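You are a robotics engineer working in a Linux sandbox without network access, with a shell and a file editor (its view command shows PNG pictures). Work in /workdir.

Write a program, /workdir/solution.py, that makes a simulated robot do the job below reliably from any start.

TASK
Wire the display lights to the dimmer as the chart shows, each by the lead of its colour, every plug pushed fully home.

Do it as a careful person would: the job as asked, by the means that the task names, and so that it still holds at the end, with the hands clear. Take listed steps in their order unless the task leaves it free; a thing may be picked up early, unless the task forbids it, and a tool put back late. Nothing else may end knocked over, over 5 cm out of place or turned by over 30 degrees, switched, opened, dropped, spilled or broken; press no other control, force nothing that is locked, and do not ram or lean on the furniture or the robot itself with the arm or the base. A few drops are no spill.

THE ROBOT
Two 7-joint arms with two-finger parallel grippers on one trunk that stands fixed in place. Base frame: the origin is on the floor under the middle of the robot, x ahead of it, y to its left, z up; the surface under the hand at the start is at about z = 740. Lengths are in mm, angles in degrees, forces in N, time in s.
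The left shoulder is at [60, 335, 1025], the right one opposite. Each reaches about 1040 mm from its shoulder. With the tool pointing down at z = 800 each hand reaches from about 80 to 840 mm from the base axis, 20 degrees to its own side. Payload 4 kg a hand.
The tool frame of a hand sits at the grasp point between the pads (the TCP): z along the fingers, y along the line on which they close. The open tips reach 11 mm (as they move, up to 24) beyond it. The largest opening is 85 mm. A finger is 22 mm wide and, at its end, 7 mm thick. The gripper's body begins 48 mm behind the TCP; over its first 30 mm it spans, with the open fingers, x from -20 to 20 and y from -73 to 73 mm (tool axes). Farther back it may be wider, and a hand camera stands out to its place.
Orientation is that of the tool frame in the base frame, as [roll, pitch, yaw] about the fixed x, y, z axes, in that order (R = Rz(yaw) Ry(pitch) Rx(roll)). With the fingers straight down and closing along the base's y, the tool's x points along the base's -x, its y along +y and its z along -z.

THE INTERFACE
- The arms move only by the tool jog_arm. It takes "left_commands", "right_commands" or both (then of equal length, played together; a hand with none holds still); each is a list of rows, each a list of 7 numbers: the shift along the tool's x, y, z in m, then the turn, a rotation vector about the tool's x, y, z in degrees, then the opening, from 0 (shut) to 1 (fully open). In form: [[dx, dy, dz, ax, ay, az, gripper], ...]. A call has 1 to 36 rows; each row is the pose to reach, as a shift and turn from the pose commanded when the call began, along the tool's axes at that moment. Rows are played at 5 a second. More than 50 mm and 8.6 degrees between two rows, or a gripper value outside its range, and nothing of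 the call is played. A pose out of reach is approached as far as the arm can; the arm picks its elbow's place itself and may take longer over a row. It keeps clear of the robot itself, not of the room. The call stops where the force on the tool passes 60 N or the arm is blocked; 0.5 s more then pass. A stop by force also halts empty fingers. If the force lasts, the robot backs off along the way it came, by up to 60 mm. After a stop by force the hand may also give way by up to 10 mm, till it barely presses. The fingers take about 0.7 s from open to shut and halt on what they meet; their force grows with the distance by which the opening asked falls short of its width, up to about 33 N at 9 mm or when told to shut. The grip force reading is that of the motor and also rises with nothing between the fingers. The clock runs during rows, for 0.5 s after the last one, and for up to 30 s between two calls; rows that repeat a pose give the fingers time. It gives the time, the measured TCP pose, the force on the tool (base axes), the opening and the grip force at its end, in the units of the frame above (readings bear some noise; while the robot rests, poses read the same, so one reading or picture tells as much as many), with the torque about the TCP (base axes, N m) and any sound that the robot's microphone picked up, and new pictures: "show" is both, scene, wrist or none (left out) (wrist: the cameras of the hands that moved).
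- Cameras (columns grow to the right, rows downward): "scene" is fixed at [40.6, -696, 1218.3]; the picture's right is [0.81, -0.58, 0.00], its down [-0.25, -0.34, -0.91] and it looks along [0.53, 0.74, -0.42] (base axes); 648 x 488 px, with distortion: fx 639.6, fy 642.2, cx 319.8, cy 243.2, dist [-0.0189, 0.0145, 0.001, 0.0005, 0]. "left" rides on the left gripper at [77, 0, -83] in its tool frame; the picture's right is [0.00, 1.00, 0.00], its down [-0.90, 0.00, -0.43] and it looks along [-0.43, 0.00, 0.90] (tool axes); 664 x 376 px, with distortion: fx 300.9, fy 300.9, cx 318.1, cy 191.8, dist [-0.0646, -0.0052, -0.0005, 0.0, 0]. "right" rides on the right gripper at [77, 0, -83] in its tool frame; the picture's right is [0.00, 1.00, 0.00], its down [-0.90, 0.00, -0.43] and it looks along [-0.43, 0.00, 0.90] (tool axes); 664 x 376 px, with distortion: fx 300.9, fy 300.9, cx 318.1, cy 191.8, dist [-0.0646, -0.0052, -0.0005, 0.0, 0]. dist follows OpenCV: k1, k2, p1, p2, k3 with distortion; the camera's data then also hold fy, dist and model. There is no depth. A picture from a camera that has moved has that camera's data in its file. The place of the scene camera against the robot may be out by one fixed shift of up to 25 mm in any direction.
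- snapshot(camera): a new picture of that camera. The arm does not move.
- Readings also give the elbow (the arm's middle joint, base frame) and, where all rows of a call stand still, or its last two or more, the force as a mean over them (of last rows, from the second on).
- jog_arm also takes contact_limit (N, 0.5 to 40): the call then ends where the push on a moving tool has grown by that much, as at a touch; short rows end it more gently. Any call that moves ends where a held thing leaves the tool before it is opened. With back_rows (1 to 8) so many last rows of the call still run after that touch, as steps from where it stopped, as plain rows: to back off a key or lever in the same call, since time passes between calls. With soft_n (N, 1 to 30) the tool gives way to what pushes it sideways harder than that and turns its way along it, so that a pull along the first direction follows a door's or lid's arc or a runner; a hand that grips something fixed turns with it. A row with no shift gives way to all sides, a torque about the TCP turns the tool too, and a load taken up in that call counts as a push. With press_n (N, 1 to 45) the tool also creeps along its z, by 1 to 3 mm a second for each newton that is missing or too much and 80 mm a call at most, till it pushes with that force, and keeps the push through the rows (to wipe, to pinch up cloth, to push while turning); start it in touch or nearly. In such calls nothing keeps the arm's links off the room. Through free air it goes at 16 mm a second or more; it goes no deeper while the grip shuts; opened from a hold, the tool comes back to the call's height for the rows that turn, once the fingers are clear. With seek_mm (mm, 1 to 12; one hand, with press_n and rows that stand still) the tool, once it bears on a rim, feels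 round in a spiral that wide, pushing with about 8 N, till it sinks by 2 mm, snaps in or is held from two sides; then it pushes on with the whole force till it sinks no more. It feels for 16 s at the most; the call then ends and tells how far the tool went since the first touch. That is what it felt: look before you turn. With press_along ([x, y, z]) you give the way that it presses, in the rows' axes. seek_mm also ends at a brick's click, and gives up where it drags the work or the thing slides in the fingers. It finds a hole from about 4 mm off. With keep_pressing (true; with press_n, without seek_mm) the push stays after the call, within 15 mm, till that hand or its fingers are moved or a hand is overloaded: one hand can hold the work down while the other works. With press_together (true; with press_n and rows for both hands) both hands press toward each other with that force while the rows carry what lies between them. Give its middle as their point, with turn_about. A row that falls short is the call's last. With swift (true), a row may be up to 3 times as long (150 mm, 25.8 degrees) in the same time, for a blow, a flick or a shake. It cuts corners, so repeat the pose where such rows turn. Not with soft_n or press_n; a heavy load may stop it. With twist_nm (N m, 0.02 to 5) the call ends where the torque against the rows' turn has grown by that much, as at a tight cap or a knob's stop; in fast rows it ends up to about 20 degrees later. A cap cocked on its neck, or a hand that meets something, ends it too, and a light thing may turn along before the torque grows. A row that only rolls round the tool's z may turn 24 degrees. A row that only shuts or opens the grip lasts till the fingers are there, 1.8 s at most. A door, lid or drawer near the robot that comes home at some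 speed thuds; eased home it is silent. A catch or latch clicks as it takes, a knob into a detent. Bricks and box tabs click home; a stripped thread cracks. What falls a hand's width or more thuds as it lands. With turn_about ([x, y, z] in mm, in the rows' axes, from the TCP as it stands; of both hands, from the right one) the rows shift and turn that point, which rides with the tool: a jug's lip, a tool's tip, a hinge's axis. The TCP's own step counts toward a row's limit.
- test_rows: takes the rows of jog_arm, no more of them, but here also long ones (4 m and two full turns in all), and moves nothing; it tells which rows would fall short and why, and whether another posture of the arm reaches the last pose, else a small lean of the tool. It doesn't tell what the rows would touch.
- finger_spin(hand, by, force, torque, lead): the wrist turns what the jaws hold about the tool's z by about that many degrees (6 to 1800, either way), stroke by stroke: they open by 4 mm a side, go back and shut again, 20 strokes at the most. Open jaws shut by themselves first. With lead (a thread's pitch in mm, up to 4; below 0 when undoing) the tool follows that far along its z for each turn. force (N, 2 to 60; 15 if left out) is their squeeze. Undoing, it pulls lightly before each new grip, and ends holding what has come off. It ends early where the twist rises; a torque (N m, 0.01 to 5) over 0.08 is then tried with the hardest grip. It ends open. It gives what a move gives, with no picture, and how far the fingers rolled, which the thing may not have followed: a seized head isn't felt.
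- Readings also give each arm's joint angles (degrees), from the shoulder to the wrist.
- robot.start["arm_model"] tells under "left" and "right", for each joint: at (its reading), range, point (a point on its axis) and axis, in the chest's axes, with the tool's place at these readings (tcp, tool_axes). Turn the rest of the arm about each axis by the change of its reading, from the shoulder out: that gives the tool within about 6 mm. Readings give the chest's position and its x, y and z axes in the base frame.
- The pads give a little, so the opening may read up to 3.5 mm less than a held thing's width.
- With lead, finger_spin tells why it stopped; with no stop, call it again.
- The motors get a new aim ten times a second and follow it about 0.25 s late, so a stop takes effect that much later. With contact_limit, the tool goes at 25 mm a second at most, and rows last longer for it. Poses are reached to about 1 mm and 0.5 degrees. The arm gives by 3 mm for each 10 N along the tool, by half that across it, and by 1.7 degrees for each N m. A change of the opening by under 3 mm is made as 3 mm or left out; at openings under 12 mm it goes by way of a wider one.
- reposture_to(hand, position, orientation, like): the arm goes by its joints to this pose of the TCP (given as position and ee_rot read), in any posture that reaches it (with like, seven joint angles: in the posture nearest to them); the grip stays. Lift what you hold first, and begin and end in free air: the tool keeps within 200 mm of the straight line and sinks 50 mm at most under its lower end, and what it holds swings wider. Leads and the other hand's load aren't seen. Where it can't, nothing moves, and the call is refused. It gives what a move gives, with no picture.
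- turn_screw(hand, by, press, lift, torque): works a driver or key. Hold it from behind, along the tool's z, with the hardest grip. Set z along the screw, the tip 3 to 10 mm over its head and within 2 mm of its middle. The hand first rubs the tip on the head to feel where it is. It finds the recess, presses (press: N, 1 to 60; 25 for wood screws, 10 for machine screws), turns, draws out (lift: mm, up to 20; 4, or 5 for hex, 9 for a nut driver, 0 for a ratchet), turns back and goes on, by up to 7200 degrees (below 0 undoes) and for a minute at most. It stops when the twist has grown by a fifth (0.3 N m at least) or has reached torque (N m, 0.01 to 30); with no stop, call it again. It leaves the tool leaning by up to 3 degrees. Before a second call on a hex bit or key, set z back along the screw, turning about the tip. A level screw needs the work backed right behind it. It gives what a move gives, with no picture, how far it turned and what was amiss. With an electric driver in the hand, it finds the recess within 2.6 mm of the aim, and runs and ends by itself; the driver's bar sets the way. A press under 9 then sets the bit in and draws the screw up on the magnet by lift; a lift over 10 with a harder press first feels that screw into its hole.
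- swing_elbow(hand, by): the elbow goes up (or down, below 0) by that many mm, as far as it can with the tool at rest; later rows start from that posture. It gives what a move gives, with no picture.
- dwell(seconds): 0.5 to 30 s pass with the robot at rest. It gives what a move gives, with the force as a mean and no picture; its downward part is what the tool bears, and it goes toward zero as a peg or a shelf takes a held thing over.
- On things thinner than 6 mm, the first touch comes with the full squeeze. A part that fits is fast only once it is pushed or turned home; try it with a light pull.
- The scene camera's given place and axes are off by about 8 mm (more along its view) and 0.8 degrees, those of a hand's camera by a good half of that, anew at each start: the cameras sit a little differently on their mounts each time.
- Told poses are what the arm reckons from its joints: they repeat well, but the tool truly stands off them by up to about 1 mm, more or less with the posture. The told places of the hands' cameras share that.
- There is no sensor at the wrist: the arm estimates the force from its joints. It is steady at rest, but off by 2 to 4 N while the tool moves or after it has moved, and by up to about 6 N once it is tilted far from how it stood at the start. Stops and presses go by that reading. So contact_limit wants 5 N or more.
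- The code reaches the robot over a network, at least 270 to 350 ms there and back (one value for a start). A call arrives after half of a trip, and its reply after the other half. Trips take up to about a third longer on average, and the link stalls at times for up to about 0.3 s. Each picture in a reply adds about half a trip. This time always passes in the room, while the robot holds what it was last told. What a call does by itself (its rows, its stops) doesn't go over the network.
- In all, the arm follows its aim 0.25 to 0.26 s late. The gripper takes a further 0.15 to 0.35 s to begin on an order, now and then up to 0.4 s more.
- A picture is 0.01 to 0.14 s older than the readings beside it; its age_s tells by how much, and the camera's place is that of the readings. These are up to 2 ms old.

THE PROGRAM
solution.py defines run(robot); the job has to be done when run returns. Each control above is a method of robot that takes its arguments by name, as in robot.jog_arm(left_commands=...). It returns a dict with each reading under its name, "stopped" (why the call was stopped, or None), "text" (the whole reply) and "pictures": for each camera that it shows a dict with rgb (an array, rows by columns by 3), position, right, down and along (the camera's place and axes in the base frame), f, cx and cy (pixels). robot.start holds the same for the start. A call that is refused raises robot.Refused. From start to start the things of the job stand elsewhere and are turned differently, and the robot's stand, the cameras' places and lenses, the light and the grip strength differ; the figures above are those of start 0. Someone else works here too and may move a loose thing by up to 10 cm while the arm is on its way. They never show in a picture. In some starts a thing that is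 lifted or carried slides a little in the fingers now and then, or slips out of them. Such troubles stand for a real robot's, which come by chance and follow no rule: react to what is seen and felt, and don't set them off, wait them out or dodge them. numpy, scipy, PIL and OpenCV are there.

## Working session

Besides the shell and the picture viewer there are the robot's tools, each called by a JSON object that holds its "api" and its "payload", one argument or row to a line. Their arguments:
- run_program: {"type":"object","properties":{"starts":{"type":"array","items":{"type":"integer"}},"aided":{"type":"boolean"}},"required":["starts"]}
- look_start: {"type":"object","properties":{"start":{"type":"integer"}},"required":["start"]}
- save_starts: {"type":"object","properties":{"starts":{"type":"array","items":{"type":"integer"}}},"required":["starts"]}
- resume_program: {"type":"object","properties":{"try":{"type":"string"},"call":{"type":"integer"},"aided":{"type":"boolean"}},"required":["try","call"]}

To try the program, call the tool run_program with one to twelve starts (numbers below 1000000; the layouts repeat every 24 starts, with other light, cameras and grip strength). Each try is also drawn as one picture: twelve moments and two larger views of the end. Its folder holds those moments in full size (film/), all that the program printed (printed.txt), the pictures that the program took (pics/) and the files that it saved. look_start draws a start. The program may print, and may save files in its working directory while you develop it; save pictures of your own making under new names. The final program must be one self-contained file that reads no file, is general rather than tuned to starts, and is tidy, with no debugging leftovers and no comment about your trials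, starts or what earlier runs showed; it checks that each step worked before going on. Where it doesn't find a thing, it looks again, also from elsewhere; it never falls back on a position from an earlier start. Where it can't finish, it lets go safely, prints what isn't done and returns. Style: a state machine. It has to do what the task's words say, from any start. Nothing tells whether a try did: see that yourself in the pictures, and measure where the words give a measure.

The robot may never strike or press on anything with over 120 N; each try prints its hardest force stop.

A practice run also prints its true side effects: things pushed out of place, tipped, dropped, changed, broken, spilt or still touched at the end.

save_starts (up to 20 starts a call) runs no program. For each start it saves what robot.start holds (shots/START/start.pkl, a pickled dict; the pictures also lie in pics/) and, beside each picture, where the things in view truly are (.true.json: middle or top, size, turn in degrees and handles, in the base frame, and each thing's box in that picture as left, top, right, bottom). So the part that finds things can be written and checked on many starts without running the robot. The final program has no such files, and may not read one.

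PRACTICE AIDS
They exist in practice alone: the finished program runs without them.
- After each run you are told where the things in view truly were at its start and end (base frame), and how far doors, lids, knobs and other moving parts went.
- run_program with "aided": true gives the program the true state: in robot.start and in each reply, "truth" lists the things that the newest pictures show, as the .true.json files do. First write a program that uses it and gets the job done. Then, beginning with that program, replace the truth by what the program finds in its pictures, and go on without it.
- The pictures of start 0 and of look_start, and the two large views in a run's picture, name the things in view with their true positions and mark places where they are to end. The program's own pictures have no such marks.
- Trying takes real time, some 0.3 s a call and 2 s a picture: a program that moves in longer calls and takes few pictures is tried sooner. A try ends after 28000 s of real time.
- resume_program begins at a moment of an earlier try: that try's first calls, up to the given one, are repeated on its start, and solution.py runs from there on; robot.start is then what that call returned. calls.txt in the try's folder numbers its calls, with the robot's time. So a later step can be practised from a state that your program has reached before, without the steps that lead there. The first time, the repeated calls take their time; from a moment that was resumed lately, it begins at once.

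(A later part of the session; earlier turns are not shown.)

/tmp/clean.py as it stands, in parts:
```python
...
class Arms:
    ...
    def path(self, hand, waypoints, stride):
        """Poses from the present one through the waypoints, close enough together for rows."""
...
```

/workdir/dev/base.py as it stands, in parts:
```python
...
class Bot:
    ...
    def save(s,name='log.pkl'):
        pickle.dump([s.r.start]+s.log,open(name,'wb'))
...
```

```bash
cd /workdir && python - <<'E'
from PIL import Image, ImageDraw
import glob,os
for r in ['043_start373','042_start375']:
    fs=sorted(f for f in glob.glob(f'runs/{r}/pics/*.png') if 'scene' not in f)[-8:]
    W=Image.new('RGB',(664*2,376*4))
    for i,f in enumerate(fs):
        im=Image.open(f).convert('RGB'); ImageDraw.Draw(im).text((5,5),os.path.basename(f),fill=(255,255,0))
        W.paste(im,((i%2)*664,(i//2)*376))
    W.save(f'/tmp/last_{r}.png')
E
```

```text
(no output)
```

View /tmp/last_043_start373.png

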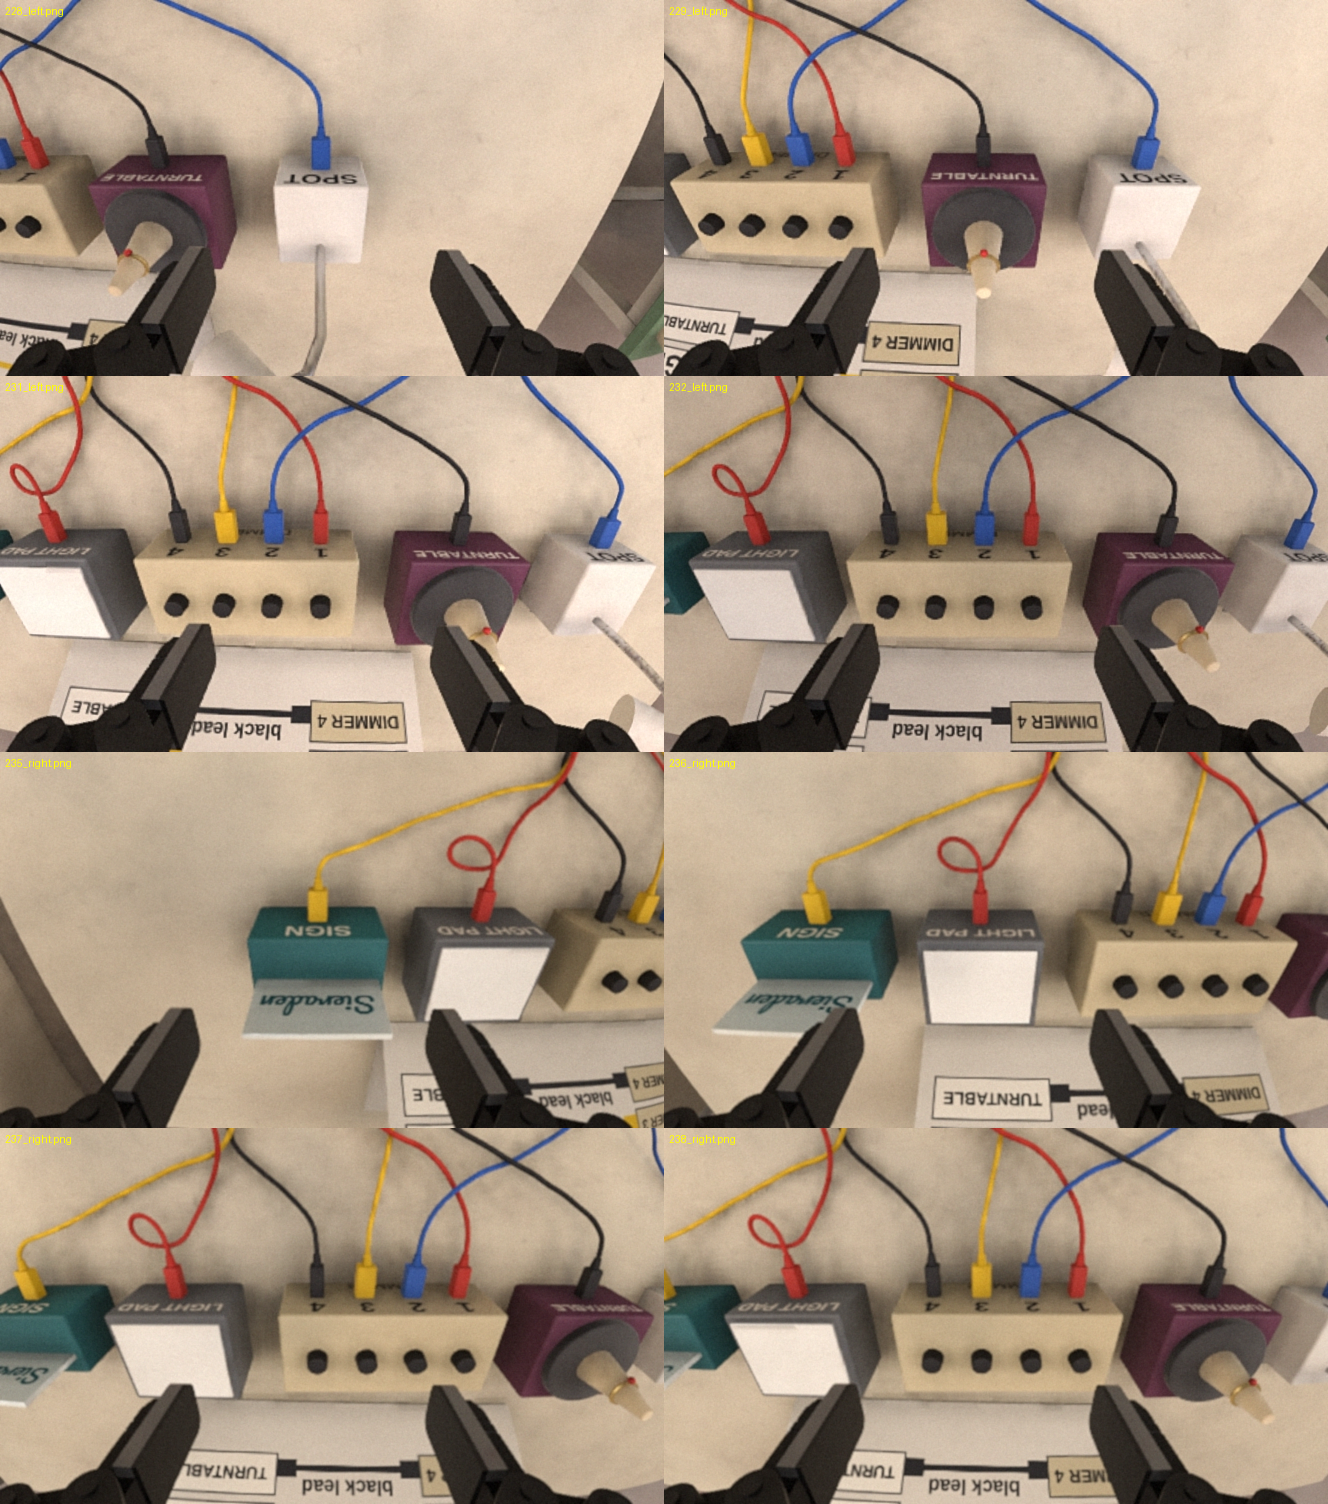

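View /tmp/last_042_start375.png

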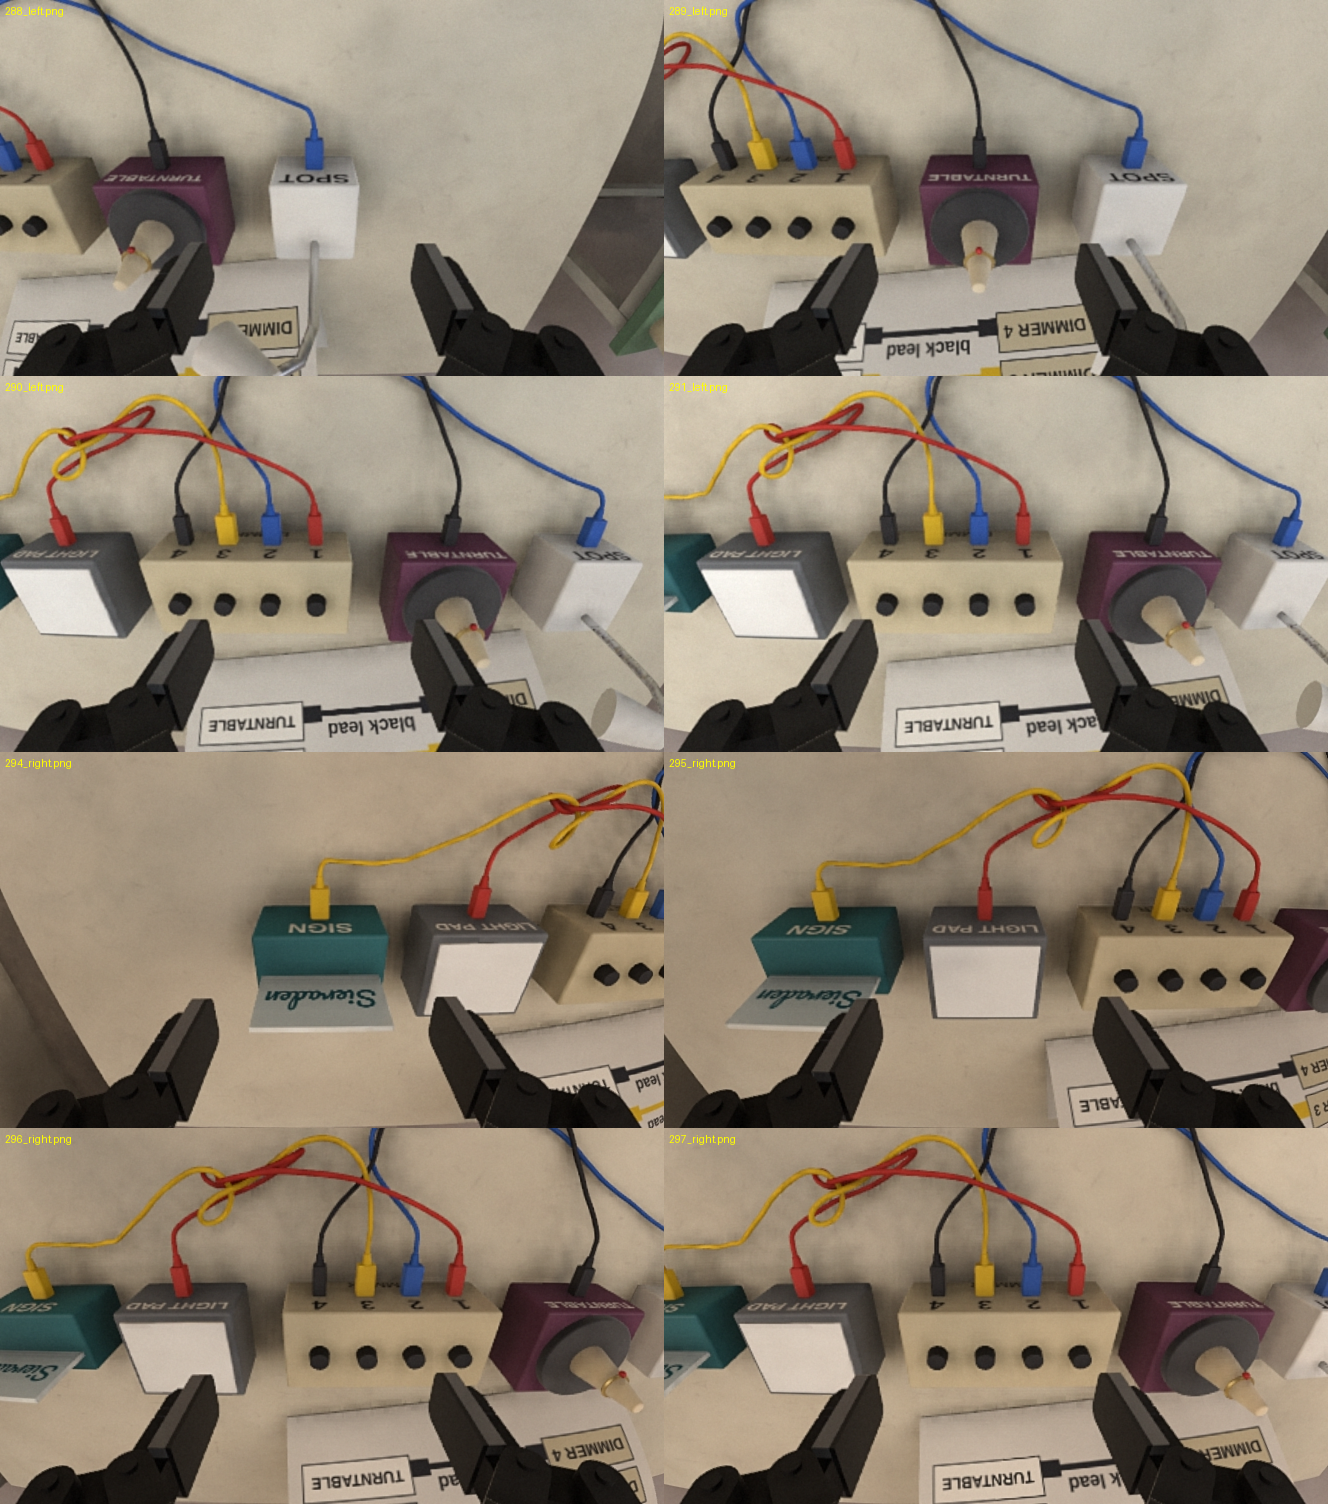

